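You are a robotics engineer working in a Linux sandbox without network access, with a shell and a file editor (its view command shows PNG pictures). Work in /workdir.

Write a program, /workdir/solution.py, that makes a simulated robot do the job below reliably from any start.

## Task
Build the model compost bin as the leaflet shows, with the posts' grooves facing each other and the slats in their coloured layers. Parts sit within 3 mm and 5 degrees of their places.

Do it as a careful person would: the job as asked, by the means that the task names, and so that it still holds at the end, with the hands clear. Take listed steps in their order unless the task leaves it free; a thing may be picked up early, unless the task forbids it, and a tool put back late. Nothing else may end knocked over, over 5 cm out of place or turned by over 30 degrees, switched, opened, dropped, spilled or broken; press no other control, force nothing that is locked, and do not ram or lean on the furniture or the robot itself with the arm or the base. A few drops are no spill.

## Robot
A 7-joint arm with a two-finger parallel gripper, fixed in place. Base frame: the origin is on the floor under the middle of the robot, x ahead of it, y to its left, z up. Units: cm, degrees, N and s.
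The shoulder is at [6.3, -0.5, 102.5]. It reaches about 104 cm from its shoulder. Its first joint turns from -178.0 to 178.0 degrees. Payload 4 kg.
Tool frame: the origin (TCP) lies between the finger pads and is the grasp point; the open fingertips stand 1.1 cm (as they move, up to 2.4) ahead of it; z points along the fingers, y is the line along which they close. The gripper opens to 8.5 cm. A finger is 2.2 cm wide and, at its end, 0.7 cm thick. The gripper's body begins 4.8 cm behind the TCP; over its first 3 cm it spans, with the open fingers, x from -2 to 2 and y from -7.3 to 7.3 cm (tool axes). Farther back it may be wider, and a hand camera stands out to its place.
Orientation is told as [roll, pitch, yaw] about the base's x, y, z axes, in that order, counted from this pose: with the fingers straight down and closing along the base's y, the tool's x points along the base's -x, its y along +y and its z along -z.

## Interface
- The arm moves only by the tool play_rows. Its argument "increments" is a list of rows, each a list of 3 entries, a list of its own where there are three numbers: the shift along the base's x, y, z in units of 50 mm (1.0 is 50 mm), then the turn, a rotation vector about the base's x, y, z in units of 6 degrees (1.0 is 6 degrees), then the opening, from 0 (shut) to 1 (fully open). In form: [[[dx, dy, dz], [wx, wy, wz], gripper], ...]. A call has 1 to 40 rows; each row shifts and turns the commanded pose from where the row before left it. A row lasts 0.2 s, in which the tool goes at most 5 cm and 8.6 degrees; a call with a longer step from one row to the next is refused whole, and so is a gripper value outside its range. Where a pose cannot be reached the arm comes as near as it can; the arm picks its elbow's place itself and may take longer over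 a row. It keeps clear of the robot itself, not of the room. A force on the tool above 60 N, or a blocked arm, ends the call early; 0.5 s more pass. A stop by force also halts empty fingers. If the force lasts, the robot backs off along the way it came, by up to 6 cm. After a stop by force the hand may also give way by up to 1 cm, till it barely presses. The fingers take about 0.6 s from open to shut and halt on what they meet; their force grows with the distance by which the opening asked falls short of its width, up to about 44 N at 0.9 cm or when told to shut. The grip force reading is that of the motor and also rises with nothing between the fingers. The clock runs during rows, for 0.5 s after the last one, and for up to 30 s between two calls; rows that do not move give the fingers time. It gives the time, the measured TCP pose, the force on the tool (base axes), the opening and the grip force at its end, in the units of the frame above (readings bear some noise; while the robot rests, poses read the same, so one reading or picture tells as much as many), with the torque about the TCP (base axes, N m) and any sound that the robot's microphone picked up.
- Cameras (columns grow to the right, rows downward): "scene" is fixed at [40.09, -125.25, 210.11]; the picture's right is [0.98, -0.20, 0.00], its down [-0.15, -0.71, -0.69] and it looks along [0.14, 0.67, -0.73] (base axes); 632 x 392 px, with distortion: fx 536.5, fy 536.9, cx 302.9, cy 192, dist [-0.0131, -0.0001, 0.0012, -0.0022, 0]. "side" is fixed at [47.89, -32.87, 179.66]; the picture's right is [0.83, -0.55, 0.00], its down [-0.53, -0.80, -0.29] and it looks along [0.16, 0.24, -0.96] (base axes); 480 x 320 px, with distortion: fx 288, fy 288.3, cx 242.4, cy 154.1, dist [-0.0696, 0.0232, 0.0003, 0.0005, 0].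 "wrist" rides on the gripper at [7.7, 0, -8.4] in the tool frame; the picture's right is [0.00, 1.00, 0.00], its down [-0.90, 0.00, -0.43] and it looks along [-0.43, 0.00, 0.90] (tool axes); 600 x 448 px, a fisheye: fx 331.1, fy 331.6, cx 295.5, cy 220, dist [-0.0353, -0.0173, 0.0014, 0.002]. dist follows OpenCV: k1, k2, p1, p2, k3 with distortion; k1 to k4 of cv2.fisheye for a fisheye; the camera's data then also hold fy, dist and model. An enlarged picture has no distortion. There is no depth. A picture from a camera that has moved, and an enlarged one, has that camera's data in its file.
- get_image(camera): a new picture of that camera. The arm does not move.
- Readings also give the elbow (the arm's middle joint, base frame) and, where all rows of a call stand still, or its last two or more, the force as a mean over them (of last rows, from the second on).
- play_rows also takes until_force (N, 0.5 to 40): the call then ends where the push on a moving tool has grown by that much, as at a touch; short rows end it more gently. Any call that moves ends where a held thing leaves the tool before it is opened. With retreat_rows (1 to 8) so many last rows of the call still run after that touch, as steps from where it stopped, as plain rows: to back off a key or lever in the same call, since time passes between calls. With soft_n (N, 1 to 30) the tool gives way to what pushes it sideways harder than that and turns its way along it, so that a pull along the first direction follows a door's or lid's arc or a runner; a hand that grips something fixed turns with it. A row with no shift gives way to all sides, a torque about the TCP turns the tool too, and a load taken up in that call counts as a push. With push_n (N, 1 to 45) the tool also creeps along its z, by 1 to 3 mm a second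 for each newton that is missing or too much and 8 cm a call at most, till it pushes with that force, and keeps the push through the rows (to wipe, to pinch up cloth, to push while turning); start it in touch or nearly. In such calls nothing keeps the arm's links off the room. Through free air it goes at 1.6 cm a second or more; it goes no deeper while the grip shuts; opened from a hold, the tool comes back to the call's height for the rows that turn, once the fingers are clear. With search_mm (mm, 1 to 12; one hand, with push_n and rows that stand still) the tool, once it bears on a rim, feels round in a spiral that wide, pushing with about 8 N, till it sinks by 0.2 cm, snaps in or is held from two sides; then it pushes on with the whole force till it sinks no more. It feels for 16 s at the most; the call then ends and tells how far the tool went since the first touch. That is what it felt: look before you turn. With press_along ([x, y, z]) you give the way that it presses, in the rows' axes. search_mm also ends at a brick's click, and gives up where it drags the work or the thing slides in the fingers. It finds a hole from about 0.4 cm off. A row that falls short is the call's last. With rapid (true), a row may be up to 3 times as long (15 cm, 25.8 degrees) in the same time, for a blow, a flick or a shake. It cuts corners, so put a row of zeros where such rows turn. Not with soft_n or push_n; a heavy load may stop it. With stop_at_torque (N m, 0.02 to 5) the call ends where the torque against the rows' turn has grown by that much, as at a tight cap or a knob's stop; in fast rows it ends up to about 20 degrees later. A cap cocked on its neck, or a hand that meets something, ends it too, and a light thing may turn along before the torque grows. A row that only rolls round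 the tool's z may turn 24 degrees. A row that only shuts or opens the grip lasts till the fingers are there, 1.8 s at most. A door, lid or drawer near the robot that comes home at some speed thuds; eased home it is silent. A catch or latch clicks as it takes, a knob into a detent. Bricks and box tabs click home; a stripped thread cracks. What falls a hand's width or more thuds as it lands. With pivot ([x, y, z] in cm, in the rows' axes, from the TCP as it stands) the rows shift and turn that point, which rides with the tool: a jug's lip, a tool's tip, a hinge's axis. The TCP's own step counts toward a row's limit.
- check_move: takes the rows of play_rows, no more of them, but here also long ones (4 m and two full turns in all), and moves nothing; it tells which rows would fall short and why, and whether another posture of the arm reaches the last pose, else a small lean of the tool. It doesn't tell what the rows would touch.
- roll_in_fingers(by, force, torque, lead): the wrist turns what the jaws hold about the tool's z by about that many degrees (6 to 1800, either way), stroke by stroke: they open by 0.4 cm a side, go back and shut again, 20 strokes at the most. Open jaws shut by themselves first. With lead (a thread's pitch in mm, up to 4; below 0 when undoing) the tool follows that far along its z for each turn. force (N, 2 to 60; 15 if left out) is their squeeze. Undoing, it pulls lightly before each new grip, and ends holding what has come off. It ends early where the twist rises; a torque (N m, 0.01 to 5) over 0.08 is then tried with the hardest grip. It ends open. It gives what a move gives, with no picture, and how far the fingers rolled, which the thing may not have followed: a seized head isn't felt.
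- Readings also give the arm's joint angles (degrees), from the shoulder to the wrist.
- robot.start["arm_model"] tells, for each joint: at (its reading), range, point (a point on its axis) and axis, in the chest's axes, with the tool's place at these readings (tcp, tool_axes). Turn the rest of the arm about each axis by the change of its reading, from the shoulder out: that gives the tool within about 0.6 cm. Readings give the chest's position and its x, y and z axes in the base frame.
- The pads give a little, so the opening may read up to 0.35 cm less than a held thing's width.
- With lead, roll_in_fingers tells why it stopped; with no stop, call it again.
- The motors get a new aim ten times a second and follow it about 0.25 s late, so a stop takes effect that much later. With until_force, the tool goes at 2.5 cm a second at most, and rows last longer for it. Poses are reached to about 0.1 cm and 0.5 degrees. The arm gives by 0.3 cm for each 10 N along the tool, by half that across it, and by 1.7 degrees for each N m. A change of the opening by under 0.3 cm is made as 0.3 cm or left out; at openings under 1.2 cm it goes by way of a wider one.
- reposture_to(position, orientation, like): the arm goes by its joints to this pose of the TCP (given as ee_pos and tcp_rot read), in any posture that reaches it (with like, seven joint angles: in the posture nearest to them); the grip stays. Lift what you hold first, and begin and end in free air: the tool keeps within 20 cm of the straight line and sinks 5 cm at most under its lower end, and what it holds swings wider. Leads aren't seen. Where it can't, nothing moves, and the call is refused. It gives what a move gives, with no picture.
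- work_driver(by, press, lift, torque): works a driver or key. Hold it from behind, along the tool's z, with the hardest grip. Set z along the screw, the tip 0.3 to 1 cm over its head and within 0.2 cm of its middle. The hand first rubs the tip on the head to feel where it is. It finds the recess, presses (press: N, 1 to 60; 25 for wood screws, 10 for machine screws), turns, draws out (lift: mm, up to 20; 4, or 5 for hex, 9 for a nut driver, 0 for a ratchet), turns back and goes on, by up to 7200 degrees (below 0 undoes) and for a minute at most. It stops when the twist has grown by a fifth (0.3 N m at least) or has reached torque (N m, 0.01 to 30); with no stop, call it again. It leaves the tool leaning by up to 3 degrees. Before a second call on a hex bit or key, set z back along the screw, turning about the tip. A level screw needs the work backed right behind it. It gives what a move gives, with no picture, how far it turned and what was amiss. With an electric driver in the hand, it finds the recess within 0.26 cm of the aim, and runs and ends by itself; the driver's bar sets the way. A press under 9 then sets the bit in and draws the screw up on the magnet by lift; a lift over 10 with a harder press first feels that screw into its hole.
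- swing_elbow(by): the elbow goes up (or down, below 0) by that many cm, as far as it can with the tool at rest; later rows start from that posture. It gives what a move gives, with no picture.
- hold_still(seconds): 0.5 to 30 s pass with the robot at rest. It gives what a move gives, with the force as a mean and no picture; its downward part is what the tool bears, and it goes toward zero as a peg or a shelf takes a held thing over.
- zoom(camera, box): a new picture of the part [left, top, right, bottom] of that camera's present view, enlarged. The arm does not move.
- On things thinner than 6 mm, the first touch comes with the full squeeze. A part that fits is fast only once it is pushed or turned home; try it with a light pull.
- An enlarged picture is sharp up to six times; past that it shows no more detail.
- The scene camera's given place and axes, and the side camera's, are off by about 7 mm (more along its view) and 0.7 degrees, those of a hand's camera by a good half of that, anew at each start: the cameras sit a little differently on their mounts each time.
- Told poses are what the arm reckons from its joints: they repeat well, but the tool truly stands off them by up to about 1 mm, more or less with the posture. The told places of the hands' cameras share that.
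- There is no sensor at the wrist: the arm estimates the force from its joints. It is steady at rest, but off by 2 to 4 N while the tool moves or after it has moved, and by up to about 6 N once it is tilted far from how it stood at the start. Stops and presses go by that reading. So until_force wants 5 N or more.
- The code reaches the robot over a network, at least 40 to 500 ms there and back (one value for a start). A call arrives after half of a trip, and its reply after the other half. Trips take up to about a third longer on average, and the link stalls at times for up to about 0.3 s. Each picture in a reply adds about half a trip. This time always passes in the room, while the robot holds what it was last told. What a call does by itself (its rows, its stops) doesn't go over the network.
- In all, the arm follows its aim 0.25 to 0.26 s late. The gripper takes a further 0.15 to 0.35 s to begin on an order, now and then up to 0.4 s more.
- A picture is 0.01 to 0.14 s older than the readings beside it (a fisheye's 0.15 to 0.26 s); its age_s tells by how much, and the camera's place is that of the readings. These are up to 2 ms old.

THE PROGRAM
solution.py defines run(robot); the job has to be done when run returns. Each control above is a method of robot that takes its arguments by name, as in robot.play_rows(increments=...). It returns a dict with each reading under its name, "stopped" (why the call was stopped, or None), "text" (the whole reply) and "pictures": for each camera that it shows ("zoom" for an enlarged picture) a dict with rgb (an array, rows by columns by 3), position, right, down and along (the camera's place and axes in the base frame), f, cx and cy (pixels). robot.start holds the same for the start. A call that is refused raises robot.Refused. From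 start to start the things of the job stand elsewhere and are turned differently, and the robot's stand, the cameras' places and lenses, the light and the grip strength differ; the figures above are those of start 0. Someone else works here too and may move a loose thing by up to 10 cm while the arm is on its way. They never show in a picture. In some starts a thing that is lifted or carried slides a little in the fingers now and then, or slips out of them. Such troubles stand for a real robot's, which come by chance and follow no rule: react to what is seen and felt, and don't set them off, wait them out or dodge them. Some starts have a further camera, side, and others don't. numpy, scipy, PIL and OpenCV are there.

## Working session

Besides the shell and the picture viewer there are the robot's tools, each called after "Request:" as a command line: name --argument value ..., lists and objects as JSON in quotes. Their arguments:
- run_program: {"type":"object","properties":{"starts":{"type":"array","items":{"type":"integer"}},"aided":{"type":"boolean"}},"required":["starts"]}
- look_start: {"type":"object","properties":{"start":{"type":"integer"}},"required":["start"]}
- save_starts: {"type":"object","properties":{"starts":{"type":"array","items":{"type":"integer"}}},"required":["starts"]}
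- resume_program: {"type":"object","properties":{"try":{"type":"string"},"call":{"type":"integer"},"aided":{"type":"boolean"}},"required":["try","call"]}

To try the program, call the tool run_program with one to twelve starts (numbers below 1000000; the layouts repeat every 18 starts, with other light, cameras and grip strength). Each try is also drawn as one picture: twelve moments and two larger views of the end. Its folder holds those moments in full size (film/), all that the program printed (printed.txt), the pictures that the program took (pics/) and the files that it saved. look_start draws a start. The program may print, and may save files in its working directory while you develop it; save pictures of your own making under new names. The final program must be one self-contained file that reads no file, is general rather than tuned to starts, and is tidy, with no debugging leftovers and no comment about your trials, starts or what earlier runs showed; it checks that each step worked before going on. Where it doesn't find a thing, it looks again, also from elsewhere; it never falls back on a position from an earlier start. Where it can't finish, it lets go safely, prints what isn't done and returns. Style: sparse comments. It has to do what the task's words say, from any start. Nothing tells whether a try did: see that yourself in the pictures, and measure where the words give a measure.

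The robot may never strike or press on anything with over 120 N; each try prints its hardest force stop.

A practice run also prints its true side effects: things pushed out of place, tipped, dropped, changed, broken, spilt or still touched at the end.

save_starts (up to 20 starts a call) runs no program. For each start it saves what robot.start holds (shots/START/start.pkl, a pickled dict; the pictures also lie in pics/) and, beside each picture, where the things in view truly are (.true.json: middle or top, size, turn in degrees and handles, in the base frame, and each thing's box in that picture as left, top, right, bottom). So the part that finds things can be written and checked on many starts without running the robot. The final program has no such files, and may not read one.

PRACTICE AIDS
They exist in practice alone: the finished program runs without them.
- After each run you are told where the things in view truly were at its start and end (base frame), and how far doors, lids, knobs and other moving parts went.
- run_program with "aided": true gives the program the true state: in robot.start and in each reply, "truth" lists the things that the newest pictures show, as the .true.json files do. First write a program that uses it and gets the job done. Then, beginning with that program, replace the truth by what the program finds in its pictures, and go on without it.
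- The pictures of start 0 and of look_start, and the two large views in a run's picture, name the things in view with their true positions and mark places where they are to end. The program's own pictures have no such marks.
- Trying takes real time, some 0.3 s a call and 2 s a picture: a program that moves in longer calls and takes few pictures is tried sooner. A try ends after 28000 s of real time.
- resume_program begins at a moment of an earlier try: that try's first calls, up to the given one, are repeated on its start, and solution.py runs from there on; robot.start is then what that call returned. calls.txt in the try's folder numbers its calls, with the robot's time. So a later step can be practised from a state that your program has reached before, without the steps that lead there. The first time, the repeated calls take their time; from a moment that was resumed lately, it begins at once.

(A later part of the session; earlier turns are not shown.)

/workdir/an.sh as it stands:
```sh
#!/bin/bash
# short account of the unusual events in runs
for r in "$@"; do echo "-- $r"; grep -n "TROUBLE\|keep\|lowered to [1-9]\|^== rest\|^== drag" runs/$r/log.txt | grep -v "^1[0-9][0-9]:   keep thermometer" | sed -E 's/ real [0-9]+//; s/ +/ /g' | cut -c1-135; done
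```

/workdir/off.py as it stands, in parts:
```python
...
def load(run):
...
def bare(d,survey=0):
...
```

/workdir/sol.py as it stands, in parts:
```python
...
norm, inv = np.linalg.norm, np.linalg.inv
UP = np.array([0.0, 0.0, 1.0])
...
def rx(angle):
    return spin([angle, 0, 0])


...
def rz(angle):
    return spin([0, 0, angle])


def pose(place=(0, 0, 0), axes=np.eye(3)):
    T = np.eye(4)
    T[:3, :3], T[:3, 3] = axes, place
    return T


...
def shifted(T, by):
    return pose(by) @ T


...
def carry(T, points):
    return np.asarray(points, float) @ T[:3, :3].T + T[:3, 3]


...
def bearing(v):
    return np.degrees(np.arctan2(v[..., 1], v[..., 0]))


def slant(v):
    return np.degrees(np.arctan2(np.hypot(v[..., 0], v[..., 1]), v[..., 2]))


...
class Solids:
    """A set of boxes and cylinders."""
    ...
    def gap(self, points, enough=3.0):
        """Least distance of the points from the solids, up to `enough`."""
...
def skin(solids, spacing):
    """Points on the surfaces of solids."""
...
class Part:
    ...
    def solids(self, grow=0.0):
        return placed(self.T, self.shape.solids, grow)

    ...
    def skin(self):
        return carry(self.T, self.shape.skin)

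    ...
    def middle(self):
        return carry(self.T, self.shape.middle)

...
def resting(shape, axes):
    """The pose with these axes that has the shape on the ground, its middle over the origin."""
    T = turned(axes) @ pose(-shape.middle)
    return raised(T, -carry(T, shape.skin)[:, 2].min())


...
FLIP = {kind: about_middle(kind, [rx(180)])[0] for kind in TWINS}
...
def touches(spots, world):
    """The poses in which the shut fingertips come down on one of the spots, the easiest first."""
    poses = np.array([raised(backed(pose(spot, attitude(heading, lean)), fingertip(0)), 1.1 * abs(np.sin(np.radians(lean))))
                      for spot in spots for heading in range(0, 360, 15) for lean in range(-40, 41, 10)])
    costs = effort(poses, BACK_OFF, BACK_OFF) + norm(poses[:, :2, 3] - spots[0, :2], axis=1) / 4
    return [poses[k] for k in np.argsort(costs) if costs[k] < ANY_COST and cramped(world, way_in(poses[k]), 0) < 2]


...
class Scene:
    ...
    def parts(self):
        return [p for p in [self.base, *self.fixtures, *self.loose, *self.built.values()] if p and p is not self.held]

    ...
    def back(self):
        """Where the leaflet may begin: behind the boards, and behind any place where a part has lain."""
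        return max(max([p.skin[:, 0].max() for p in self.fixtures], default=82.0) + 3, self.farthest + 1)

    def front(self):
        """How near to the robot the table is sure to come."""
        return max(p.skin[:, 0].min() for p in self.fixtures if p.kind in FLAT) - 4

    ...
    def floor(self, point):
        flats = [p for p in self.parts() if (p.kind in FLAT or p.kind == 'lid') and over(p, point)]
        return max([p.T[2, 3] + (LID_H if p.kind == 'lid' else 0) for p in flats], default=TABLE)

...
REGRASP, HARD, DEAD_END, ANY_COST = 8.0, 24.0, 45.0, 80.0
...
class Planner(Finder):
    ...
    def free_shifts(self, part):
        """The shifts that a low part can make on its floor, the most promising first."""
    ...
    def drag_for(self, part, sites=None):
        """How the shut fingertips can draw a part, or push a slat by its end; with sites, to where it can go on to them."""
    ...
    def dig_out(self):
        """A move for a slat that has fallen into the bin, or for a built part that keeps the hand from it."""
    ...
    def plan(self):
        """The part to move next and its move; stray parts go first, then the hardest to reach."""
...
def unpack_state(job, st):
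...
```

```bash
cd /workdir && ./an.sh 038_start206 038_start201 038_start200 038_start208 | cut -c1-150; python - <<'EOF'
from off import *
for r in ('038_start206','038_start201','038_start200','038_start208','038_start202'):
    d=load(r); print(r,[(c,len(s['built'])) for c,s in sorted(d['states'].items())])
EOF
```

```text
-- 038_start206
314:TROUBLE Trouble('harness drop') t 504.5 call 233 [67.01 17.01 81.11]
323: keep brown slat 0.73 gap -0.08 [67.15 17.27 76.83] [ 0. 1. -0.02] [-0.01 0.02 1. ] 
427:TROUBLE Trouble('harness drop') t 778.1 call 354 [ 52.63 -13.86 94.65]
436: keep brown slat 0.83 gap -0.25 [ 49.85 -11.42 75.24] [-0.99 -0.14 -0.02] [-0.1 0.65 0.75] 
437:== drag brown slat [ 49.85 -11.42 75.24] [14. 0. 0.] lean 20 heading 90 [ 49.85 -12.24 78.33] t 797.3 call 366
451: keep brown slat 0.76 gap -0.28 [ 49.93 -11.35 75.2 ] [-0.99 -0.16 -0. ] [-0.11 0.68 0.73] 
452:TROUBLE Trouble('the hand cannot get at the brown slat') t 887.0 call 395 [ 44.04 -21.7 87.67]
467: keep brown slat 0.80 gap -0.10 [ 49.92 -11.36 75.32] [-0.99 -0.16 0. ] [-0.1 0.64 0.76] 
469:== drag brown slat [ 49.92 -11.36 75.32] [14. 0. 0.] lean 20 heading 90 [ 49.92 -12.18 78.41] t 1008.0 call 449
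484: keep brown slat 0.81 gap -0.11 [ 49.99 -11.37 75.35] [-0.99 -0.16 -0. ] [-0.11 0.64 0.76] 
485:== drag brown slat [ 49.99 -11.37 75.35] [14. 0. 0.] lean 20 heading 90 [ 49.99 -12.19 78.44] t 1099.6 call 479
499: keep brown slat 0.80 gap -0.16 [ 50.09 -11.34 75.21] [-0.99 -0.16 -0. ] [-0.12 0.69 0.71] 
500:== drag brown slat [ 50.09 -11.34 75.21] [14. 0. 0.] lean 40 heading 45 [ 45.06 -13.08 78.18] t 1189.4 call 508
504:TROUBLE Trouble('no clear way for the arm') t 1244.3 call 516 [ 58.74 -13.23 80.51]
515: keep brown slat 0.79 gap -0.21 [ 50.75 -11.16 75.21] [-0.99 -0.17 -0.01] [-0.12 0.67 0.74] 
516:== drag brown slat [ 50.75 -11.16 75.21] [14. 0. 0.] lean 20 heading 75 [ 54.48 -11.3 78.3 ] t 1290.5 call 541
530: keep brown slat 0.93 gap -0.07 [ 50.89 -11.31 75.33] [-0.99 -0.16 0. ] [-0.11 0.67 0.73] 
531:== drag brown slat [ 50.89 -11.31 75.33] [12. 0. 0.] lean 20 heading 90 [ 50.89 -12.13 78.4 ] t 1379.1 call 570
546: keep brown slat 0.93 gap -0.08 [ 50.91 -11.3 75.3 ] [-0.99 -0.16 -0. ] [-0.11 0.67 0.73] 
547:== drag brown slat [ 50.91 -11.3 75.3 ] [12. 0. 0.] lean 20 heading 90 [ 50.91 -12.12 78.37] t 1469.6 call 600
560: keep brown slat 0.95 gap -0.07 [ 50.97 -11.29 75.3 ] [-0.99 -0.16 0. ] [-0.11 0.68 0.73] 
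561:== drag brown slat [ 50.97 -11.29 75.3 ] [14. 0. 0.] lean 20 heading 90 [ 50.97 -12.11 78.37] t 1558.7 call 629
575: keep brown slat 0.90 gap -0.12 [ 51.01 -11.3 75.24] [-0.99 -0.16 -0. ] [-0.11 0.68 0.72] 
576:== drag brown slat [ 51.01 -11.3 75.24] [12. 0. 0.] lean 20 heading 90 [ 51.01 -12.12 78.31] t 1649.9 call 659
591: keep brown slat 0.83 gap -0.24 [ 51.04 -11.25 75.14] [-0.99 -0.16 -0. ] [-0.12 0.74 0.66] 
592:== drag brown slat [ 51.04 -11.25 75.14] [12. 0. 0.] lean 40 heading 45 [ 46. -12.99 78.08] t 1740.2 call 689
605: keep brown slat 0.82 gap -0.22 [ 51.86 -11.19 75.12] [-0.99 -0.16 0. ] [-0.13 0.79 0.6 ] 
606:== drag brown slat [ 51.86 -11.19 75.12] [12. 0. 0.] lean 40 heading 45 [ 46.82 -12.93 78.04] t 1829.5 call 718
610:TROUBLE Trouble('no clear way for the arm') t 1883.4 call 726 [ 58.75 -12.97 80.53]
623: keep brown slat 0.78 gap -0.15 [ 52.61 -11.22 75.07] [-0.99 -0.16 0. ] [-0.13 0.78 0.61] 
624:== drag brown slat [ 52.61 -11.22 75.07] [12. 0. 0.] lean 10 heading 105 [ 52.72 -11.62 78. ] t 1931.6 call 753
639: keep brown slat 0.75 gap -0.12 [ 52.91 -11.21 75.04] [-0.99 -0.16 0. ] [-0.13 0.81 0.57] 
640:TROUBLE Trouble('the hand cannot get at the brown slat') t 2023.5 call 783 [ 45.9 -21.87 87.55]
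657: keep brown slat 0.88 gap -0.16 [ 52.9 -11.23 75. ] [-0.99 -0.16 -0. ] [-0.13 0.81 0.57] 
659:TROUBLE Trouble('the hand cannot get at the brown slat') t 2158.9 call 845 [ 41.57 -21.87 90.59]
676: keep brown slat 0.83 gap -0.17 [ 52.9 -11.26 75.05] [-0.99 -0.16 -0. ] [-0.13 0.8 0.59] 
678:== drag brown slat [ 52.9 -11.26 75.05] [12. 0. 0.] lean 10 heading 105 [ 53.01 -11.66 77.98] t 2296.1 call 909
692: keep brown slat 0.79 gap -0.14 [ 53.19 -11.19 75.01] [-0.99 -0.16 0. ] [-0.14 0.84 0.52] 
693:TROUBLE Trouble('the hand cannot get at the brown slat') t 2386.1 call 938 [ 46.19 -21.75 87.61]
709: keep brown slat 0.87 gap -0.14 [ 53.18 -11.21 74.97] [-0.99 -0.16 -0. ] [-0.14 0.83 0.54] 
711:TROUBLE Trouble('the hand cannot get at the brown slat') t 2524.1 call 1001 [ 41.63 -21.93 90.65]
727: keep brown slat 0.82 gap -0.13 [ 53.17 -11.18 74.97] [-0.99 -0.16 0. ] [-0.14 0.84 0.52] 
729:TROUBLE Trouble('the hand cannot get at the brown slat') t 2655.8 call 1062 [ 41.68 -22.02 90.59]
745: keep brown slat 0.70 gap -0.13 [ 53.19 -11.24 75.05] [-0.99 -0.16 0. ] [-0.13 0.8 0.59] 
747:== drag brown slat [ 53.19 -11.24 75.05] [12. 0. 0.] lean 10 heading 105 [ 53.3 -11.64 77.98] t 2792.3 call 1125
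760: keep brown slat 0.88 gap -0.12 [ 53.43 -11.19 74.93] [-0.99 -0.16 0. ] [-0.14 0.88 0.45] 
761:TROUBLE Trouble('the hand cannot get at the brown slat') t 2882.3 call 1154 [ 46.64 -21.85 87.61]
776: keep brown slat 0.72 gap -0.12 [ 53.45 -11.17 74.9 ] [-0.99 -0.16 0. ] [-0.14 0.88 0.45] 
778:TROUBLE Trouble('the hand cannot get at the brown slat') t 3005.1 call 1208 [ 40.4 -22.92 88.86]
-- 038_start201
306:TROUBLE Trouble('a part slipped out of the fingers') t 463.4 call 200 [73.63 9.66 81.84]
314: keep brown slat 0.63 gap -0.63 [73.61 10.85 76.46] [ 0.02 -1. 0.06] [-0. 0.06 1. ] 
349:TROUBLE Trouble('harness drop') t 589.0 call 253 [62.02 8.76 83.54]
358: keep brown slat 0.76 gap -0.13 [64.56 8.23 76.84] [ 0.01 1. -0.02] [-0.01 0.02 1. ] 
359:== rest z0 [68.58 11.14] brown slat [64.56 8.23 76.84] z1 cost 21.5 leans 14 15 w 0.6 [-4.37 0. 4.82] t 621.1 call 268
379: keep brown slat 0.63 gap -0.50 [68.67 11.11 76.04] [-0. 1. -0.01] [-0.01 0.01 1. ] 
392:TROUBLE Trouble('a part slipped out of the fingers') t 728.2 call 307 [68.66 9.78 81.2 ]
401: keep brown slat 0.65 gap -0.48 [68.69 11.04 76.02] [-0. 1. -0.01] [-0. 0.01 1. ] 
500:TROUBLE Trouble('a part slipped out of the fingers') t 991.2 call 419 [63.56 28.05 81.41]
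508: keep green slat 0.84 gap -0.46 [63.6 26.84 76.04] [0. 1. 0.] [-0. -0. 1.] 
518:TROUBLE Trouble('harness drop') t 1060.8 call 444 [56.51 -4.34 97.99]
528: keep green slat 0.79 gap -0.14 [56.64 0.19 79.76] [-0.01 -0.86 0.51] [-0.01 0.51 0.86] 
656:TROUBLE Trouble('harness drop') t 1429.9 call 615 [72.9 -1.96 81.32]
665: keep yellow slat 0.84 gap -0.05 [72.73 -0.91 76.3 ] [-0. 0.99 0.11] [-0.02 -0.11 0.99] 
695:TROUBLE Trouble('harness drop') t 1546.5 call 666 [56.98 -7.86 95.06]
704: keep yellow slat 0.60 gap -0.35 [58.35 -8.34 78.25] [ 0.38 -0.92 -0.09] [0.24 0.01 0.97] 
725:TROUBLE Trouble('the hand cannot get at the yellow slat') t 1642.6 call 700 [49.65 -5.69 91.37]
741: keep yellow slat 0.45 gap -0.38 [58.49 -8.37 78.43] [ 0.37 -0.92 -0.11] [ 0.23 -0.02 0.97] 
750: keep yellow slat 0.65 gap -0.24 [58.77 -8.65 77.85] [ 0.4 -0.91 -0.01] [-0. -0.01 1. ] 
752:TROUBLE Trouble('the hand cannot get at the yellow slat') t 1812.7 call 781 [ 48.61 -20.32 92.8 ]
769: keep yellow slat 0.63 gap -0.16 [58.78 -8.73 77.86] [ 0.41 -0.91 -0. ] [ 0. -0. 1.] 
771:TROUBLE Trouble('the hand cannot get at the yellow slat') t 1961.7 call 849 [ 48.29 -20.27 92.81]
788: keep yellow slat 0.63 gap -0.14 [58.8 -8.75 77.86] [ 0.4 -0.91 -0.01] [ 0. -0.01 1. ] 
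790:TROUBLE Trouble('the hand cannot get at the yellow slat') t 2111.5 call 919 [ 48.26 -20.14 92.74]
807: keep yellow slat 0.60 gap -0.13 [58.83 -8.76 77.83] [ 0.41 -0.91 -0. ] [-0.01 -0.01 1. ] 
809:TROUBLE Trouble('the hand cannot get at the yellow slat') t 2264.5 call 989 [ 48.29 -20.04 92.77]
827: keep yellow slat 0.62 gap -0.25 [58.74 -8.64 77.86] [ 0.41 -0.91 0. ] [0. 0. 1.] 
829:TROUBLE Trouble('the hand cannot get at the yellow slat') t 2412.3 call 1058 [ 48.22 -20.24 92.81]
-- 038_start200
316:TROUBLE Trouble('harness drop') t 415.5 call 198 [52.07 -5.96 91.87]
325: keep brown slat 0.95 gap -0.44 [49.79 -4.2 79.1 ] [0.07 0.92 0.38] [ 0.99 -0.12 0.1 ] 
326:== rest z180 [73.3 16.06] brown slat [49.79 -4.2 79.1 ] z84 cost 30.8 leans 74 -60 w 0.6 [ 2.23 -0. -0.51] t 438.2 call 210
330:TROUBLE Trouble('no clear way for the arm') t 461.5 call 214 [47.89 -1.9 94.72]
331:== rest z180 [73.3 16.06] brown slat [49.77 -4.24 79.07] z84 cost 30.5 leans 75 -55 w 0.6 [ 3.16 -0. -0.31] t 465.9 call 216
335:TROUBLE Trouble('no clear way for the arm') t 481.2 call 219 [48.09 -1.22 91.04]
336:== rest z180 [73.3 16.06] brown slat [49.83 -3.76 79.07] z84 cost 29.8 leans 75 -55 w 0.6 [ 2.16 -0. -0.61] t 487.2 call 221
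340:TROUBLE Trouble('no clear way for the arm') t 502.8 call 224 [51.34 0.28 99.7 ]
341:== rest z180 [73.3 16.06] brown slat [49.8 -4.04 79.08] z84 cost 30.3 leans 75 -55 w 0.6 [ 3.16 -0. -0.61] t 507.2 call 226
345:TROUBLE Trouble('no clear way for the arm') t 521.2 call 229 [ 47.83 -0.9 100.09]
346:== rest z180 [73.3 16.06] brown slat [49.79 -4.21 79.06] z84 cost 30.5 leans 75 -55 w 0.6 [ 3.16 -0. -0.31] t 525.7 call 231
350:TROUBLE Trouble('no clear way for the arm') t 540.5 call 234 [48.13 -1.08 91.07]
-- 038_start208
170:== rest z76 [ 48.64 -43.84] thermometer [ 62.59 -30.82 75.84] z91 cost 13.5 leans -9 16 w 0.4 [-2.09 0. -1.41] t 194.1 call 78
335:TROUBLE Trouble('harness drop') t 592.6 call 265 [50.09 4.44 83.7 ]
344: keep brown slat 0.66 gap -0.28 [51.08 3.31 76.64] [ 0.03 1. -0.02] [-0.04 0.02 1. ] 
376:== drag brown slat [51.08 3.31 76.64] [-1.53 -1.29 0. ] lean 0 heading 60 [51.08 3.31 80.64] t 679.5 call 305
389: keep brown slat 0.82 gap -0.02 [49.81 2.91 75.49] [ 0.02 1. -0. ] [ 1. -0.02 0. ] 
390:== drag brown slat [49.81 2.91 75.49] [-0.35 -1.97 0. ] lean 0 heading 75 [49.81 2.91 78.19] t 744.3 call 322
403: keep brown slat 0.75 gap 0.00 [49.7 1.81 75.51] [ 0.02 1. -0. ] [ 1. -0.02 0. ] 
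404:== rest z90 [ 50.9 -36.97] brown slat [49.7 1.81 75.51] z90 cost 37.3 leans -5 -5 w 3.2 [-4.2 2.26 1.6 ] t 807.2 call 339
427: keep brown slat 0.98 gap 0.01 [ 50.04 -35.62 75.52] [-0.86 -0.5 -0. ] [-0.5 0.86 0. ] 
428:== rest z90 [62.26 3.51] brown slat [ 50.04 -35.62 75.52] z90 cost 22.9 leans 70 -20 w 3.2 [4.19 1.68 1.6 ] t 881.6 call 370
503: keep brown slat 0.85 gap -0.52 [61.23 5.04 80.59] [-0.19 0. 0.98] [0.02 1. 0. ] 
504:== rest z0 [62.31 5.11] brown slat [61.23 5.04 80.59] z90 cost 21.6 leans -32 60 w 0.6 [ 5.23 -0. 3.71] t 1032.1 call 457
537: keep brown slat 0.68 gap -0.63 [62.35 5.13 75.97] [ 0.04 1. -0.03] [0.03 0.03 1. ] 
553:TROUBLE Trouble('harness drop') t 1155.4 call 503 [62.37 3.97 82.24]
562: keep brown slat 0.69 gap -0.56 [62.32 5.18 75.95] [ 0.03 1. -0.01] [0.02 0.01 1. ] 
612:TROUBLE Trouble('harness drop') t 1281.2 call 558 [52.45 2.52 83.47]
622: keep brown slat 0.87 gap -0.01 [48.45 2.22 75.5 ] [-0.02 -1. 0. ] [-1. 0.02 0. ] 
623:== rest z90 [62.27 6.82] brown slat [48.45 2.22 75.5 ] z90 cost 38.8 leans -10 -10 w 3.2 [4.4 2.33 1.6 ] t 1304.0 call 570
646: keep brown slat 0.76 gap -0.00 [63.89 6.87 75.51] [-0.01 1. -0. ] [-1. -0.01 0. ] 
647:== rest z90 [47.38 7.2 ] brown slat [63.89 6.87 75.51] z90 cost 22.5 leans 55 -35 w 3.2 [ 1.91 -2.09 1.6 ] t 1378.5 call 600
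659:TROUBLE Trouble('a part slipped out of the fingers') t 1419.2 call 611 [50.67 5.97 85.51]
671: keep brown slat 0.86 gap -0.26 [44.64 9.97 77.04] [-0.58 0.79 0.2 ] [-0.76 -0.61 0.22] 
672:== rest z90 [47.38 7.2 ] brown slat [44.64 9.97 77.04] z77 cost 20.8 leans 49 -30 w 3.2 [ 4.02 -0.72 1.6 ] t 1457.1 call 634
701: keep brown slat 0.80 gap -0.51 [47.36 5.51 80.66] [-0. -0. 1.] [0.01 1. 0. ] 
747:TROUBLE Trouble('harness drop') t 1629.0 call 712 [50.09 5.16 83.53]
757: keep brown slat 0.49 gap -0.63 [47.87 5.1 76.25] [ 0.01 1. -0.07] [-0.04 0.07 1. ] 
774: keep brown slat 0.71 gap -0.63 [47.62 5.11 76.21] [ 0.02 1. -0.06] [0.3 0.05 0.95] 
1012:TROUBLE Trouble('the lid is not where it was') t 2252.3 call 1032 [ 63.27 -45.2 94.06]
1019: keep lid 0.93 gap -0.04 [ 62.37 -47.43 76.77] [ 1. -0.03 0. ] [-0. 0. 1.] 
038_start206 [(68, 0), (98, 1), (129, 2), (165, 3), (190, 4), (224, 5), (248, 5), (276, 6), (308, 7), (342, 8), (366, 8), (395, 8), (449, 8), (479, 8), (508, 8), (541, 8), (570, 8), (600, 8), (629, 8), (659, 8), (689, 8), (718, 8), (753, 8), (783, 8), (845, 8), (909, 8), (938, 8), (1001, 8), (1062, 8), (1125, 8), (1154, 8), (1208, 8)]
038_start201 [(67, 0), (89, 1), (115, 2), (144, 3), (165, 4), (192, 5), (215, 5), (244, 6), (268, 6), (299, 6), (322, 6), (352, 7), (380, 8), (411, 9), (434, 9), (465, 9), (492, 10), (519, 11), (546, 12), (575, 13), (606, 14), (630, 14), (656, 15), (678, 15), (700, 16), (781, 16), (849, 16), (919, 16), (989, 16), (1058, 16)]
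038_start200 [(68, 0), (90, 1), (114, 2), (137, 3), (162, 4), (188, 5), (210, 5), (216, 5), (221, 5), (226, 5), (231, 5)]
038_start208 [(78, 0), (107, 0), (138, 1), (163, 2), (190, 3), (220, 4), (255, 5), (277, 5), (305, 6), (322, 6), (339, 6), (370, 6), (457, 6), (493, 6), (518, 6), (548, 7), (570, 7), (600, 7), (634, 7), (670, 7), (702, 8), (778, 8), (816, 9), (844, 10), (872, 11), (902, 12), (926, 13), (950, 14), (977, 15), (1000, 16), (1026, 17), (1047, 17), (1070, 18)]
038_start202 [(68, 0), (94, 1), (120, 2), (143, 3), (169, 4), (196, 5), (221, 5), (253, 5), (260, 5), (265, 5), (270, 5), (275, 5), (281, 5)]
```

```bash
cd /workdir && python build.py --resume 038_start206 366 --stop 9
```

```text
state of call 366 built 8
2448 lines
```

Request:
resume_program --try "038_start206" --call 366

```text
start 206: the program ran to its end; ended at 1502 s after 295 calls; force stops 0; side effects: none; picture: runs/041_start206/film.png
truly, at the start (base frame, cm): compost bin base middle [51.7, 0.2, 75.1], turned 9.0 degrees; brown slat middle [62.9, 20.6, 76.0], turned -90.0 degrees; brown slat middle [67.9, 20.6, 76.0], turned -90.0 degrees; brown slat middle [42.9, 20.8, 76.0], turned -90.0 degrees; brown slat middle [47.9, 20.7, 76.0], turned -90.0 degrees; green slat middle [48.0, 36.4, 76.0], turned -90.0 degrees; green slat middle [53.0, 36.4, 76.0], turned -90.0 degrees; green slat middle [58.0, 36.3, 76.0], turned -90.0 degrees; green slat middle [57.9, 20.6, 76.0], turned -90.0 degrees; yellow slat middle [43.0, 36.5, 76.0], turned -90.0 degrees; yellow slat middle [68.0, 36.3, 76.0], turned -90.0 degrees; yellow slat middle [52.9, 20.7, 76.0], turned -90.0 degrees; yellow slat middle [63.0, 36.3, 76.0], turned -90.0 degrees; grooved post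 middle [42.9, -17.0, 79.9], turned -2.0 degrees; grooved post middle [42.7, -23.8, 79.9], turned -92.0 degrees; grooved post middle [42.4, -30.6, 79.9], turned 178.0 degrees
truly, at the end (base frame, cm): compost bin base middle [51.7, 0.2, 75.1], turned 9.0 degrees; brown slat middle [44.9, -0.9, 77.8], turned 99.0 degrees; brown slat middle [58.6, 1.3, 77.8], turned 99.0 degrees; brown slat middle [50.7, -11.4, 75.3], turned -172.0 degrees; brown slat middle [50.6, 7.1, 77.8], turned -171.0 degrees; green slat middle [48.0, 36.4, 76.0], turned -90.0 degrees; green slat middle [53.0, 36.4, 76.0], turned -90.0 degrees; green slat middle [58.0, 36.4, 76.0], turned -90.0 degrees; green slat middle [57.9, 20.7, 76.0], turned -90.0 degrees; yellow slat middle [43.0, 36.4, 76.0], turned -90.0 degrees; yellow slat middle [68.0, 36.3, 76.0], turned -90.0 degrees; yellow slat middle [52.9, 20.7, 76.0], turned -90.0 degrees; yellow slat middle [63.0, 36.3, 76.0], turned -90.0 degrees; grooved post middle [45.9, -7.8, 80.3], turned 9.0 degrees; grooved post middle [43.7, 6.0, 80.3], turned -81.0 degrees; grooved post middle [57.5, 8.3, 80.3], turned -171.0 degrees
trouble: the hand cannot get at the brown slat
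trouble: the hand cannot get at the brown slat
trouble: the hand cannot get at the brown slat
trouble: the hand cannot get at the brown slat
trouble: the hand cannot get at the brown slat
trouble: the hand cannot get at the brown slat
built 8 real 662 s waiting 336 sim 1502.4 pics 89
Not done (the hand cannot get at the brown slat): brown slat, green slat, green slat, green slat, green slat, yellow slat, yellow slat, yellow slat, yellow slat, lid, thermometer
```

```bash
cd /workdir; head -n 24 runs/041_start206/log.txt | cut -c1-200; grep -n "^==\|touch\|dragged\|TROUBLE" runs/041_start206/log.txt | cut -c1-170; sed -n 1,14p runs/041_start206/calls.txt | cut -c1-200; ls runs/041_start206/pics | head -12
```

```text
== drag brown slat [ 49.85 -11.42  75.24] [14.66  2.04  0.  ] lean 30 heading 90 [ 41.74 -13.16  78.43] t 797.5 real 140 call 1
  touch [-0.01  0.05  0.    0.   -0.    0.3 ] [0.4 0.7 0.4]
   !! t 843.2 stopped in row 10: the force on the tool changed by as much as was asked; the commanded pose now lies on the row's line, as far along as the tool got []
  dragged [14.66  2.04  0.  ] [3.85 0.58 0.18 0.1  0.   0.4 ] [0.2 0.7 1.6]
   off [-0.05  0.01 -0.19] [-0.1  -0.09 -0.15] [-49.3, 45.1, -21.9, 97.3, -11.9, 56.7, 129.5]
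   lump brown slat [ 53.7  -10.85  75.6 ] shots 1 4 (array([ 50.41, -11.35,  75.7 ]), array([-0.99, -0.15,  0.  ]))
        colour brown slat 0.91 edges 0.91
        colour brown slat 0.91 edges 0.91
        colour brown slat 0.91 edges 0.91
        colour brown slat 0.88 edges 0.71
  [001] examine brown slat share 0.91 shot 4 [ 50.93 -12.43  74.11] -171.4 moved [-0.   -0.13  0.14 -6.15 -1.73  0.04]
   keep brown slat 0.91 gap -0.18 [ 50.75 -11.32  75.25] [-0.99 -0.15 -0.01] [-0.11  0.69  0.71] 
TROUBLE Trouble('the hand cannot get at the brown slat') t 866.5 call 18 [ 42.62 -21.71  90.54]
   off [-0.04 -0.08 -0.13] [ 0.37 -0.1  -0.09] [-11.5, -14.5, -7.7, 119.1, -4.9, 51.3, 5.9]
  [002] refit base share 0.92 shot 10 [51.76  0.2  76.18] 9.2 moved [-0.01 -0.    0.    0.   -0.   -0.09]
   elbow [19.6, 5.7, -29.0, 111.1, 16.3, 40.2, -28.0]
  (refit rack share 0.96) [55.46 28.48 75.18] -0.2
      colour 1.00 [55.46 28.51]
  (refit tray share 0.65) [ 54.41 -28.92  75.18] -2.0
      colour 1.00 [ 54.4 -29. ]
spots brown slat [(array([ 46.6, -12. ]), 1.754), (array([ 55. , -10.8]), 1.278), (array([ 50.6, -11.4]), 1.274), (array([24.4, 10.4]), 0.161)]
   lump brown slat [ 46.6 -12.   75.6] shots 18 21 (array([ 50.34, -11.42,  75.78]), array([-0.99, -0.15,  0.03]))
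        colour brown slat 0.91 edges 0.84
        colour brown slat 0.91 edges 0.84
1:== drag brown slat [ 49.85 -11.42  75.24] [14.66  2.04  0.  ] lean 30 heading 90 [ 41.74 -13.16  78.43] t 797.5 real 140 call 1
2:  touch [-0.01  0.05  0.    0.   -0.    0.3 ] [0.4 0.7 0.4]
4:  dragged [14.66  2.04  0.  ] [3.85 0.58 0.18 0.1  0.   0.4 ] [0.2 0.7 1.6]
13:TROUBLE Trouble('the hand cannot get at the brown slat') t 866.5 call 18 [ 42.62 -21.71  90.54]
31:TROUBLE Trouble('the hand cannot get at the brown slat') t 985.0 call 74 [ 37.48 -22.8   88.92]
50:TROUBLE Trouble('the hand cannot get at the brown slat') t 1109.0 call 130 [ 37.43 -22.87  88.85]
67:TROUBLE Trouble('the hand cannot get at the brown slat') t 1229.0 call 182 [ 37.41 -22.82  88.86]
85:TROUBLE Trouble('the hand cannot get at the brown slat') t 1352.7 call 237 [ 37.48 -22.78  88.87]
102:TROUBLE Trouble('the hand cannot get at the brown slat') t 1468.6 call 291 [ 37.49 -22.81  88.84]
1 0.1 s get_image
2 1.7 s play_rows
3 2.9 s play_rows
4 10.6 s reposture_to
5 11.8 s play_rows
6 12.0 s get_image
7 15.1 s play_rows
8 16.4 s play_rows
9 16.5 s get_image
10 19.7 s play_rows
11 20.9 s play_rows
12 21.1 s get_image
13 27.2 s play_rows
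14 28.4 s play_rows
410_zoom.json
410_zoom.png
411_wrist.json
411_wrist.png
423_zoom.json
423_zoom.png
426_zoom.json
426_zoom.png
429_zoom.json
429_zoom.png
436_wrist.json
436_wrist.png
```

View /workdir/runs/041_start206/film.png

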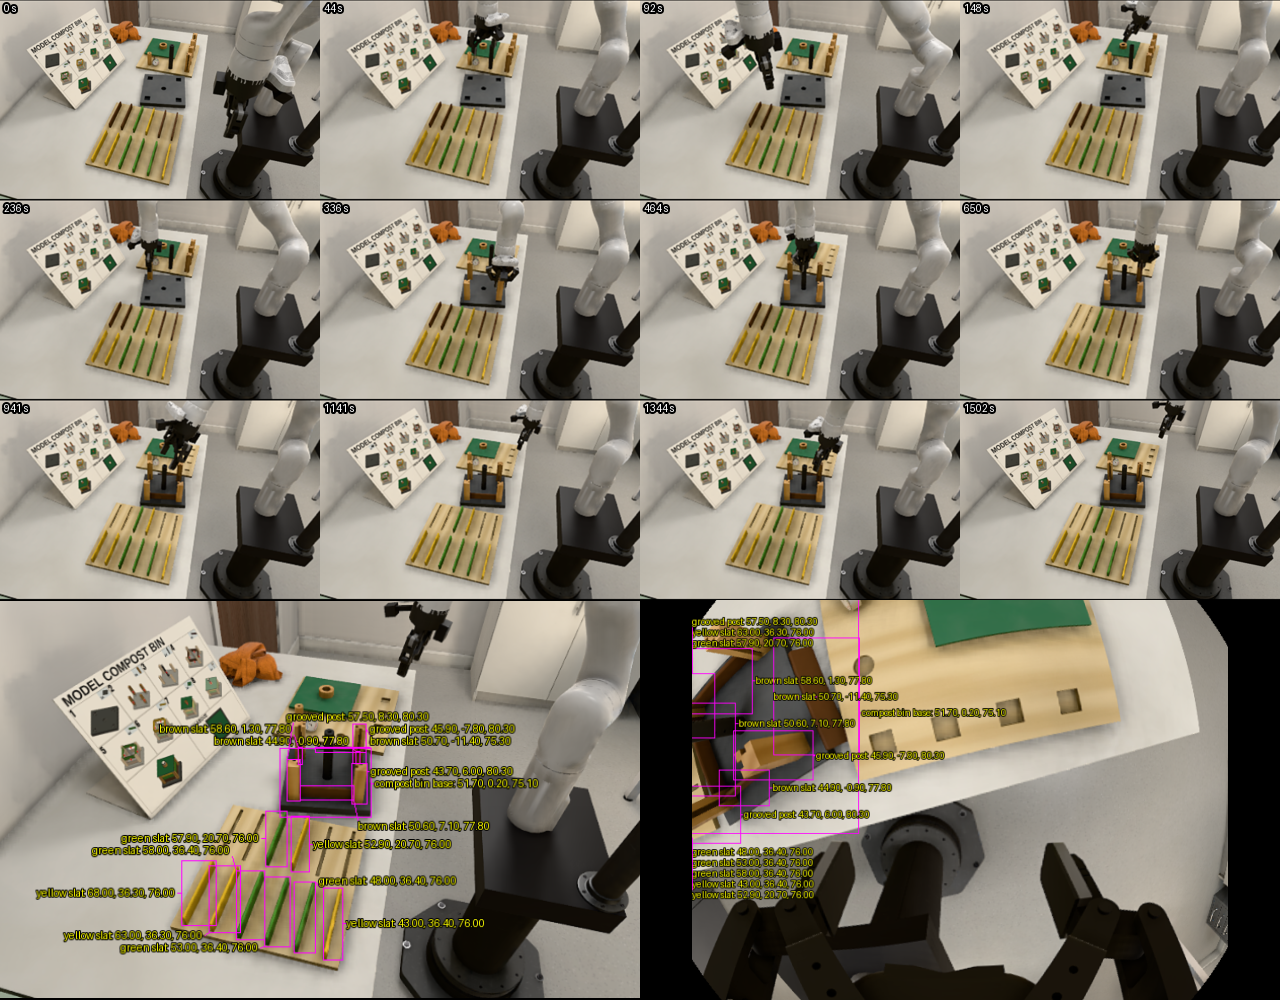

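```bash
cd /workdir && cat off.py | head -60; cat > t_mc.py <<'EOF'
from off import *
import sys,copy
sol.log=lambda *a,**k:None
seed=int(sys.argv[1]); rng=np.random.default_rng(seed)
runs=['039_start%d'%s for s in (118,120,121,123,124,125,126,127,128,129,130)]
D={r:load(r) for r in runs}
def fallen(j,p):
    T0=p.T; rack=next(f for f in j.fixtures if f.kind=='rack')
    others=Solids([s for q in j.parts() if q is not p for s in q.solids()])
    for _ in range(200):
        mode=rng.choice(['stand','flat','flat','flat','lean'])
        far=rng.random()<0.3
        d=np.array([rng.normal(0,6 if far else 2.2),rng.normal(-1,6 if far else 2),0])
        yaw=bearing(T0[:3,0])+rng.normal(0,25 if far else 5)
        c=p.middle+d
        if mode=='lean':
            return 'lean',T0@pose(0.55*UP,rx(rng.choice([-14,14])))@pose(-0.55*UP)
        T=shifted(resting(p.shape,rz(yaw)@(rx(90) if mode=='flat' else rx(0))),[*c[:2],j.floor(c)])
        if others.gap(carry(T,p.shape.skin)+0.05*UP)>0.0 and c[0]>j.front()+1: return mode,T
    return None,None
t_end=time.time()+float(sys.argv[2])
while time.time()<t_end:
    r=rng.choice(runs); d=D[r]
    ks=[c for c,s in d['states'].items() if 5<=len(s['built'])<17]; k=rng.choice(ks)
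    j=bare(d,[]); unpack_state(j,d['states'][k]); j.arm.width=8.5
    try: p,m=j.plan()
    except Trouble: continue
    if p.kind!='slat' or not p.upright: continue
    mode,T=fallen(j,p)
    if T is None: continue
    p.T=T; start=p.middle.round(1); steps=[]; t=time.time(); res='LOOP'
    for n in range(14):
        try: q,m=j.dig_out() or j.plan()
        except Trouble as e: res='FAIL'; break
        me='*' if q is p else ''
        if isinstance(m,Drag):
            j.drags.append((q.middle,m)); q.T=shifted(q.T,0.85*m.shift); steps.append(me+('drag' if m.on_top else 'push'))
        else:
            cost,g,goal,site=m
            q.T=site.settled()@inv(site.goal())@goal
            if q.kind=='slat' and q.T[2,2]<-0.5: q.T=q.T@FLIP['slat']
            q.parked=site.cost>DEAD_END
            steps.append(me+('put' if site.key else 'z%.0f'%slant(goal[:3,2]))+'%.0f'%cost)
            if site.key:
                j.loose.remove(q); j.built[site.key]=q
                if q is p: res='ok'; break
    print(res,r,k,len(d['states'][k]['built']),mode,start,'yaw %.0f'%bearing(T[:3,0]),' '.join(steps),'%.0fs'%(time.time()-t),flush=True)
    if res!='ok': pickle.dump((r,k,T,p.name),open('mc/%d_%d.pkl'%(seed,time.time()),'wb'))
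EOF
mkdir -p mc; python build.py --lib; (OMP_NUM_THREADS=1 nohup python t_mc.py 1 900 > mc1.txt 2>&1 &) ; (OMP_NUM_THREADS=1 nohup python t_mc.py 2 900 > mc2.txt 2>&1 &); sleep 30; cat mc1.txt mc2.txt; python build.py --resume 038_start201 700 --stop 17
```

```text
from sol import *
import sol,glob,pickle,types
def load(run):
    d=pickle.load(open(f'/workdir/runs/{run}/dbg.pkl','rb'))
    files=[f for f in sorted(glob.glob(f'/workdir/runs/{run}/pics/*.png'),key=lambda f:int(f.split('/')[-1].split('_')[0])) if not f.split('/')[-1].startswith('000')]
    files=files[len(files)-len(d['shots']):]
    white=next(iter(d['states'].values()))['white'] if d['states'] else d.get('white')
    def view(k):
        shot,tool,width=d['shots'][k][:3]
        v=View(dict(shot,rgb=cv2.imread(files[k])[:,:,::-1].copy()),d['mount'],placed(tool,hand_solids(width),0.1),white)
        v.tool=tool; v.width=width
        return v
    d['view']=view; d['files']=files; d['white']=white
    return d
def bare(d,survey=0):
    j=Job.__new__(Job); j.mount=d['mount']; j.camera=d['camera']; j.calibrated=True; j.white=d['white']
    j.base=None; j.fixtures=[]; j.loose=[]; j.built={}; j.held=j.grip=None; j.homes=[]; j.lost={}; j.unsure=False; j.failed_grasps=[]; j.drags=[]; j.rescues=3; j.slack=0.0; j.farthest=0.0
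    j.arm=types.SimpleNamespace(reply=dict(time_s=0),width=0); j.robot=types.SimpleNamespace(last={})
    for kind,col,T in (d['surveys'][survey] if isinstance(survey,int) else survey):
        p=Part(kind,T,col)
        if kind=='base': j.base=p
        elif kind in('rack','tray','holder'): j.fixtures.append(p)
        else: j.loose.append(p)
    for part, board in itertools.product(j.loose, j.fixtures):
        if part.kind in RECESSES and part.upright and board.kind in FLAT and over(board, part.middle):
            j.homes.append((RECESSES[part.kind], board.kind, inv(board.T) @ raised(part.T, SLOT_DEPTH)))
    return j
DBG['dir']='/workdir/view'
2448 lines
ok 039_start125 376 11 lean [68.8 16.  76. ] yaw 90 *put3 0s
ok 039_start128 489 15 flat [58.2 14.  75.6] yaw 93 *z9021 *put5 2s
ok 039_start129 297 8 stand [43.2 13.6 75.6] yaw 96 *put1 1s
ok 039_start123 577 16 stand [44.9 17.4 76.9] yaw 115 *put0 0s
state of call 700 built 16
2448 lines
```

Request:
resume_program --try "038_start201" --call 700

```text
start 201: the program ran to its end; ended at 2296 s after 286 calls; force stops 0; side effects: none; picture: runs/042_start201/film.png
truly, at the start (base frame, cm): compost bin base middle [56.6, -9.6, 75.1], turned 90.0 degrees; brown slat middle [68.5, 11.0, 76.0], turned -90.0 degrees; brown slat middle [73.5, 11.0, 76.0], turned -90.0 degrees; brown slat middle [48.5, 11.0, 76.0], turned -90.0 degrees; brown slat middle [53.5, 11.0, 76.0], turned -90.0 degrees; green slat middle [53.5, 26.7, 76.0], turned -90.0 degrees; green slat middle [58.5, 26.7, 76.0], turned -90.0 degrees; green slat middle [63.5, 26.7, 76.0], turned -90.0 degrees; green slat middle [63.5, 11.0, 76.0], turned -90.0 degrees; yellow slat middle [48.5, 26.7, 76.0], turned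 -90.0 degrees; yellow slat middle [73.5, 26.7, 76.0], turned -90.0 degrees; yellow slat middle [58.5, 11.0, 76.0], turned -90.0 degrees; yellow slat middle [68.5, 26.7, 76.0], turned -90.0 degrees; grooved post middle [48.4, -27.2, 79.9], turned -4.0 degrees; grooved post middle [48.0, -34.0, 79.9], turned -94.0 degrees; grooved post middle [47.5, -40.8, 79.9], turned 176.0 degrees
truly, at the end (base frame, cm): compost bin base middle [56.6, -9.6, 75.1], turned 90.0 degrees; brown slat middle [49.6, -9.7, 77.8], turned 90.0 degrees; brown slat middle [63.6, -9.6, 77.8], turned 90.0 degrees; brown slat middle [56.7, -16.6, 77.8], turned 0.0 degrees; brown slat middle [56.6, -2.7, 77.8], turned -180.0 degrees; green slat middle [56.6, -2.6, 81.0], turned 0.0 degrees; green slat middle [63.6, -9.7, 81.0], turned -90.0 degrees; green slat middle [49.6, -9.7, 81.0], turned 90.0 degrees; green slat middle [56.6, -16.6, 81.0], turned 0.0 degrees; yellow slat middle [49.6, -9.7, 84.2], turned -90.0 degrees; yellow slat middle [56.6, -16.6, 84.2], turned -180.0 degrees; yellow slat middle [63.6, -9.7, 84.2], turned 90.0 degrees; yellow slat middle [56.5, -2.7, 84.2], turned -180.0 degrees; grooved post middle [63.7, -16.6, 80.4], turned 90.0 degrees; grooved post middle [49.5, -2.7, 80.3], turned -90.0 degrees; grooved post middle [49.6, -16.7, 80.3], turned 0.0 degrees
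trouble: the yellow slat is not where it was
trouble: the tube is not where it was
built 17 real 459 s waiting 378 sim 2295.6 pics 65
Not done (the tube is not where it was): lid, thermometer
```

```bash
cd /workdir; ./an.sh 042_start201; grep -n "^==\|adopted" runs/042_start201/log.txt | cut -c1-170; cat mc1.txt mc2.txt | awk '{print $1,$5}' | sort | uniq -c; grep -hv "^ok" mc1.txt mc2.txt
```

```text
-- 042_start201
1:== rest z0 [ 57.33 -27.72] tube [56.68 -9.67 82.03] z0 cost 0.0 leans 0 0 w 2.2 [ 0. 0. 12.4] t 1642.9 call 1
21: keep tube 0.78 gap -0.48 [ 57.32 -27.79 81.64] [-0.99 -0.12 0. ] [ 0. -0. 1.] 
22:== rest z0 [53.54 26.78] yellow slat [63.66 -9.48 84.43] z0 cost 0.0 leans 0 0 w 0.6 [0. 0. 3.82] t 1756.1 call 47
43: keep yellow slat 0.85 gap -0.47 [53.54 26.71 76.06] [ 0. -1. -0.] [-0.01 -0. 1. ] 
44:== rest z0 [63.58 11.12] green slat [63.63 -9.51 81.17] z0 cost 0.0 leans 0 0 w 0.6 [0. 0. 3.82] t 1841.3 call 80
66: keep green slat 0.78 gap -0.49 [63.67 11.1 76.06] [ 0.01 -1. -0. ] [-0.01 -0. 1. ] 
67:== rest z0 [58.56 26.77] yellow slat [58.35 -8.34 78.25] z14 cost 1.9 leans 14 0 w 0.6 [0. 0. 3.82] t 1931.8 call 114
87:TROUBLE Trouble('the yellow slat is not where it was') t 1948.2 call 121 [ 57.24 -13.38 91.49]
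94: keep yellow slat 0.90 gap -0.03 [59.24 -9.73 77.85] [ 0.41 -0.91 0. ] [-0. -0. 1.] 
95:== rest z0 [58.56 26.77] yellow slat [59.24 -9.73 77.85] z0 cost 0.0 leans 0 0 w 0.6 [0. 0. 3.82] t 1978.5 call 136
117: keep yellow slat 0.88 gap -0.44 [58.57 26.8 76.02] [ 0. 1. -0.] [-0.02 0. 1. ] 
154:TROUBLE Trouble('the tube is not where it was') t 2108.4 call 198 [57.86 -1.16 92.14]
161: keep tube 0.83 gap -1.00 [56.65 -9.56 82.12] [-0.88 0.47 -0. ] [-0. -0. 1.] 
1:== rest z0 [ 57.33 -27.72] tube [56.68 -9.67 82.03] z0 cost 0.0 leans 0 0 w 2.2 [ 0.   0.  12.4] t 1642.9 real 23 call 1
22:== rest z0 [53.54 26.78] yellow slat [63.66 -9.48 84.43] z0 cost 0.0 leans 0 0 w 0.6 [0.   0.   3.82] t 1756.1 real 112 call 47
44:== rest z0 [63.58 11.12] green slat [63.63 -9.51 81.17] z0 cost 0.0 leans 0 0 w 0.6 [0.   0.   3.82] t 1841.3 real 177 call 80
67:== rest z0 [58.56 26.77] yellow slat [58.35 -8.34 78.25] z14 cost 1.9 leans 14 0 w 0.6 [0.   0.   3.82] t 1931.8 real 228 call 114
95:== rest z0 [58.56 26.77] yellow slat [59.24 -9.73 77.85] z0 cost 0.0 leans 0 0 w 0.6 [0.   0.   3.82] t 1978.5 real 254 call 136
118:== ('tube',) tube [ 57.32 -27.79  81.64] z0 cost 0.0 leans -0 0 w 2.2 [ 0.   0.  12.4] t 2049.6 real 297 call 168
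162:  adopted ('tube',) 0.17 [ 0.02 -0.04  0.14  0.07 -0.2   1.67]
163:== ('slat', 1, 1) green slat [63.67 11.1  76.06] z1 cost 1.0 leans 15 15 w 0.6 [-1.37  0.    4.07] t 2137.8 real 354 call 213
184:  adopted ('slat', 1, 1) 0.18 [ 0.06 -0.    0.17 -0.04 -0.   -0.17]
185:== ('slat', 1, 2) yellow slat [58.57 26.8  76.02] z1 cost 0.0 leans 1 0 w 0.6 [0.   0.   3.82] t 2190.4 real 390 call 237
204:  adopted ('slat', 1, 2) 0.25 [ 0.02  0.19  0.22 -0.22 -0.   -0.17]
205:== ('slat', 2, 2) yellow slat [53.54 26.71 76.06] z1 cost 0.0 leans 1 0 w 0.6 [0.   0.   3.82] t 2239.3 real 423 call 259
223:  adopted ('slat', 2, 2) 0.20 [ 0.   -0.02  0.19  0.   -0.05 -0.28]
      1 FAIL flat
     68 ok flat
     33 ok lean
     26 ok stand
FAIL 039_start128 229 6 flat [78.1  1.3 74.3] yaw 96 put1 put1 39s
```

```bash
cd /workdir && grep -l searched runs/039*/log.txt runs/04*/log.txt; sed -n 462,490p runs/039_start122/log.txt | cut -c1-200; grep -h "^ok" mc1.txt mc2.txt | awk '{print $NF}' | tr -d s | sort -n | tail -5; grep -h "drag\|push" mc1.txt mc2.txt; ls mc
```

```text
runs/039_start122/log.txt
== rest z90 [58.56 -0.68] brown slat [ 59.1  -39.16  75.53] z90 cost 21.6 leans 65 -25 w 3.2 [-2.11 -1.83  1.6 ] t 954.3 real 1157 call 374
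   elbow [-88.6, 72.9, -63.5, 68.2, -7.6, 54.6, 93.5]
        colour brown slat 0.96 edges 0.81
        colour brown slat 0.96 edges 0.81
  [052] refit brown slat share 0.81 shot 81 [ 59.89 -40.52  75.52] 30.0 moved [-0.01  0.03 -0.   -0.01  0.01  0.03]
        colour brown slat 0.98 edges 1.00
        colour brown slat 0.98 edges 1.00
  [053] refit brown slat share 1.00 shot 82 [ 59.91 -40.5   75.54] 30.0 moved [ 0.02  0.02  0.02  0.04 -0.06  0.  ]
  closed 3.2 21.6 [ 0.7 -0.5 -1.5] [ 0.06  0.02 -0.21 -0.08 -0.21 -0.16]
  lifted 3.2 [ 0.8  0.1 -0.9] [-0.21, 0.17, 0.28] [ 0.03 -0.03 -0.08 -0.11 -0.23 -0.15]
   carry 30 heights 3.0 10.2 13.3
  [054] refit slot share 1.00 shot 83 [58.48  0.9  75.2 ] 89.9 moved [-0.07 -0.02  0.   -0.    0.   -0.11]
     tight 0.71 loose 0.72 [ 0.11  0.02  0.16 -0.48 -2.13 -0.43]
  [055] grip brown slat share 0.71 shot 84 [58.53 -0.74 83.96] 1.6 moved [-0.1   0.03  0.07 -0.48  0.02 -1.26]
   !! t 1024.9 stopped in row 10: the force on the tool changed by as much as was asked; the commanded pose now lies on the row's line, as far along as the tool got []
   slot error [-0.   -0.   -0.01] 1.00
  [056] foot share 0.95 shot 85 [59.98  0.92 75.19] 89.0 moved [-0.07 -0.01  0.03 -0.    0.   -0.98]
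   settled 0 0.050
    h -0.25 [-0.04 -0.05  0.28 -0.   -0.22 -0.24] [-2.7 -1.4  5.8] [0.05, -0.2, 0.06]
  lowered to 0.00 (0, 0)
   lump brown slat [58.48  0.9  76.79] shots 85 88 (array([58.6 ,  0.92, 81.11]), array([-0., -0.,  1.]))
        colour brown slat 0.93 edges 0.78
        colour brown slat 0.93 edges 0.78
        colour brown slat 0.93 edges 0.78
        colour brown slat 0.93 edges 0.78
        colour brown slat 0.00 edges 0.00
        colour brown slat 0.93 edges 0.77
  [057] examine brown slat share 0.78 shot 88 [58.42 -0.74 80.7 ] 126.0 moved [-0.09 -0.02 -0.01 -0.11  0.15 -1.42]
   keep brown slat 0.78 gap -0.47 [58.5   0.86 80.7 ] [-0.  0.  1.] [-0.05 -1.    0.  ] 
61
70
70
78
78
ok 039_start130 232 6 flat [61.9  5.  75.5] yaw 83 put1 put1 *drag *z9023 *put6 70s
ok 039_start125 429 13 flat [78.3 29.8 75.5] yaw 94 put1 put0 put0 *drag *z9025 *put6 45s
ok 039_start130 336 9 flat [59.9 23.3 75.5] yaw 92 put1 put1 put1 *drag *z9021 *put5 46s
ok 039_start123 424 10 flat [56.6  4.  75.6] yaw 95 put1 put1 *drag *z9021 *put5 36s
ok 039_start130 336 9 flat [60.1 20.4 75.5] yaw 89 put1 put1 put1 *drag *z9021 *put5 43s
ok 039_start128 381 11 flat [61.  13.8 75.6] yaw 87 *drag put1 *z9033 *z9021 *put5 59s
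ok 039_start128 317 9 flat [65.5 30.1 75.6] yaw 90 put1 put1 put1 *drag *z9020 *put5 78s
ok 039_start125 194 5 flat [78.9 17.4 75.5] yaw 90 put1 put1 put1 *drag *z9045 *z9031 *z015 *put1 78s
ok 039_start120 348 10 stand [59.2  4.2 76.9] yaw 90 put1 *push *put5 40s
ok 039_start130 336 9 flat [60.1 21.9 75.5] yaw 90 put1 put1 put1 *drag *z9022 *put5 55s
ok 039_start126 339 9 flat [65.6 30.3 75.6] yaw 94 *drag *z9022 *put5 34s
ok 039_start125 376 11 flat [66.8 14.9 75.5] yaw 83 put1 *drag *z9035 *z9023 *put6 70s
ok 039_start120 348 10 flat [61.1  3.1 75.6] yaw 86 put1 put1 *drag *z9021 *put5 52s
ok 039_start118 440 12 flat [46.4 20.5 75.6] yaw 91 *drag *z9022 *put5 20s
ok 039_start125 226 6 flat [70.8 17.5 75.5] yaw 94 *drag put1 put1 *z9044 *z9031 *z015 *put1 61s
ok 039_start124 352 10 flat [57.3  0.2 75.5] yaw 89 put1 put1 *drag *z9021 *put5 34s
1_1798254642.pkl
```

```bash
cd /workdir && cat > t_mf.py <<'EOF'
from off import *
import sys
for f in sys.argv[1:]:
    r,k,T,name=pickle.load(open(f,'rb'))
    d=load(r); j=bare(d,[]); unpack_state(j,d['states'][k]); j.arm.width=8.5
    p,m=j.plan(); p.T=T
    rack=next(f for f in j.fixtures if f.kind=='rack')
    print(r,k,p.middle,'rack',rack.skin.min(0),rack.skin.max(0),'base',j.base.skin.min(0),j.base.skin.max(0),'back',j.back())
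    print('skin',p.skin.min(0),p.skin.max(0))
    sh=j.free_shifts(p); print(len(sh),np.round(sh[:12],1))
    world=j.world(p); tops=p.middle[None]+np.outer([0,-2,2,-4,4],p.T[:3,0])+0.3*UP
    print('draws',len(touches(tops,world)))
    for end in (1,-1): print('push',len(touches(carry(p.T, [[8.1 * end, 0, z] for z in (1.6, 0.7, 2.5)]), j.world())))
    print(j.drag_for(p))
EOF
python t_mf.py mc/*.pkl
```

```text
039_start128 229 [78.12  1.26 74.3 ] rack [46.    8.58 74.07] [76.   38.98 75.27] base [ 48.65 -14.5   74.06] [68.84  5.7  76.28] back 78.9975523569654
skin [75.81 -5.23 74.  ] [80.43  7.75 74.6 ]
0 []
draws 333
push 60
push 44
None
```

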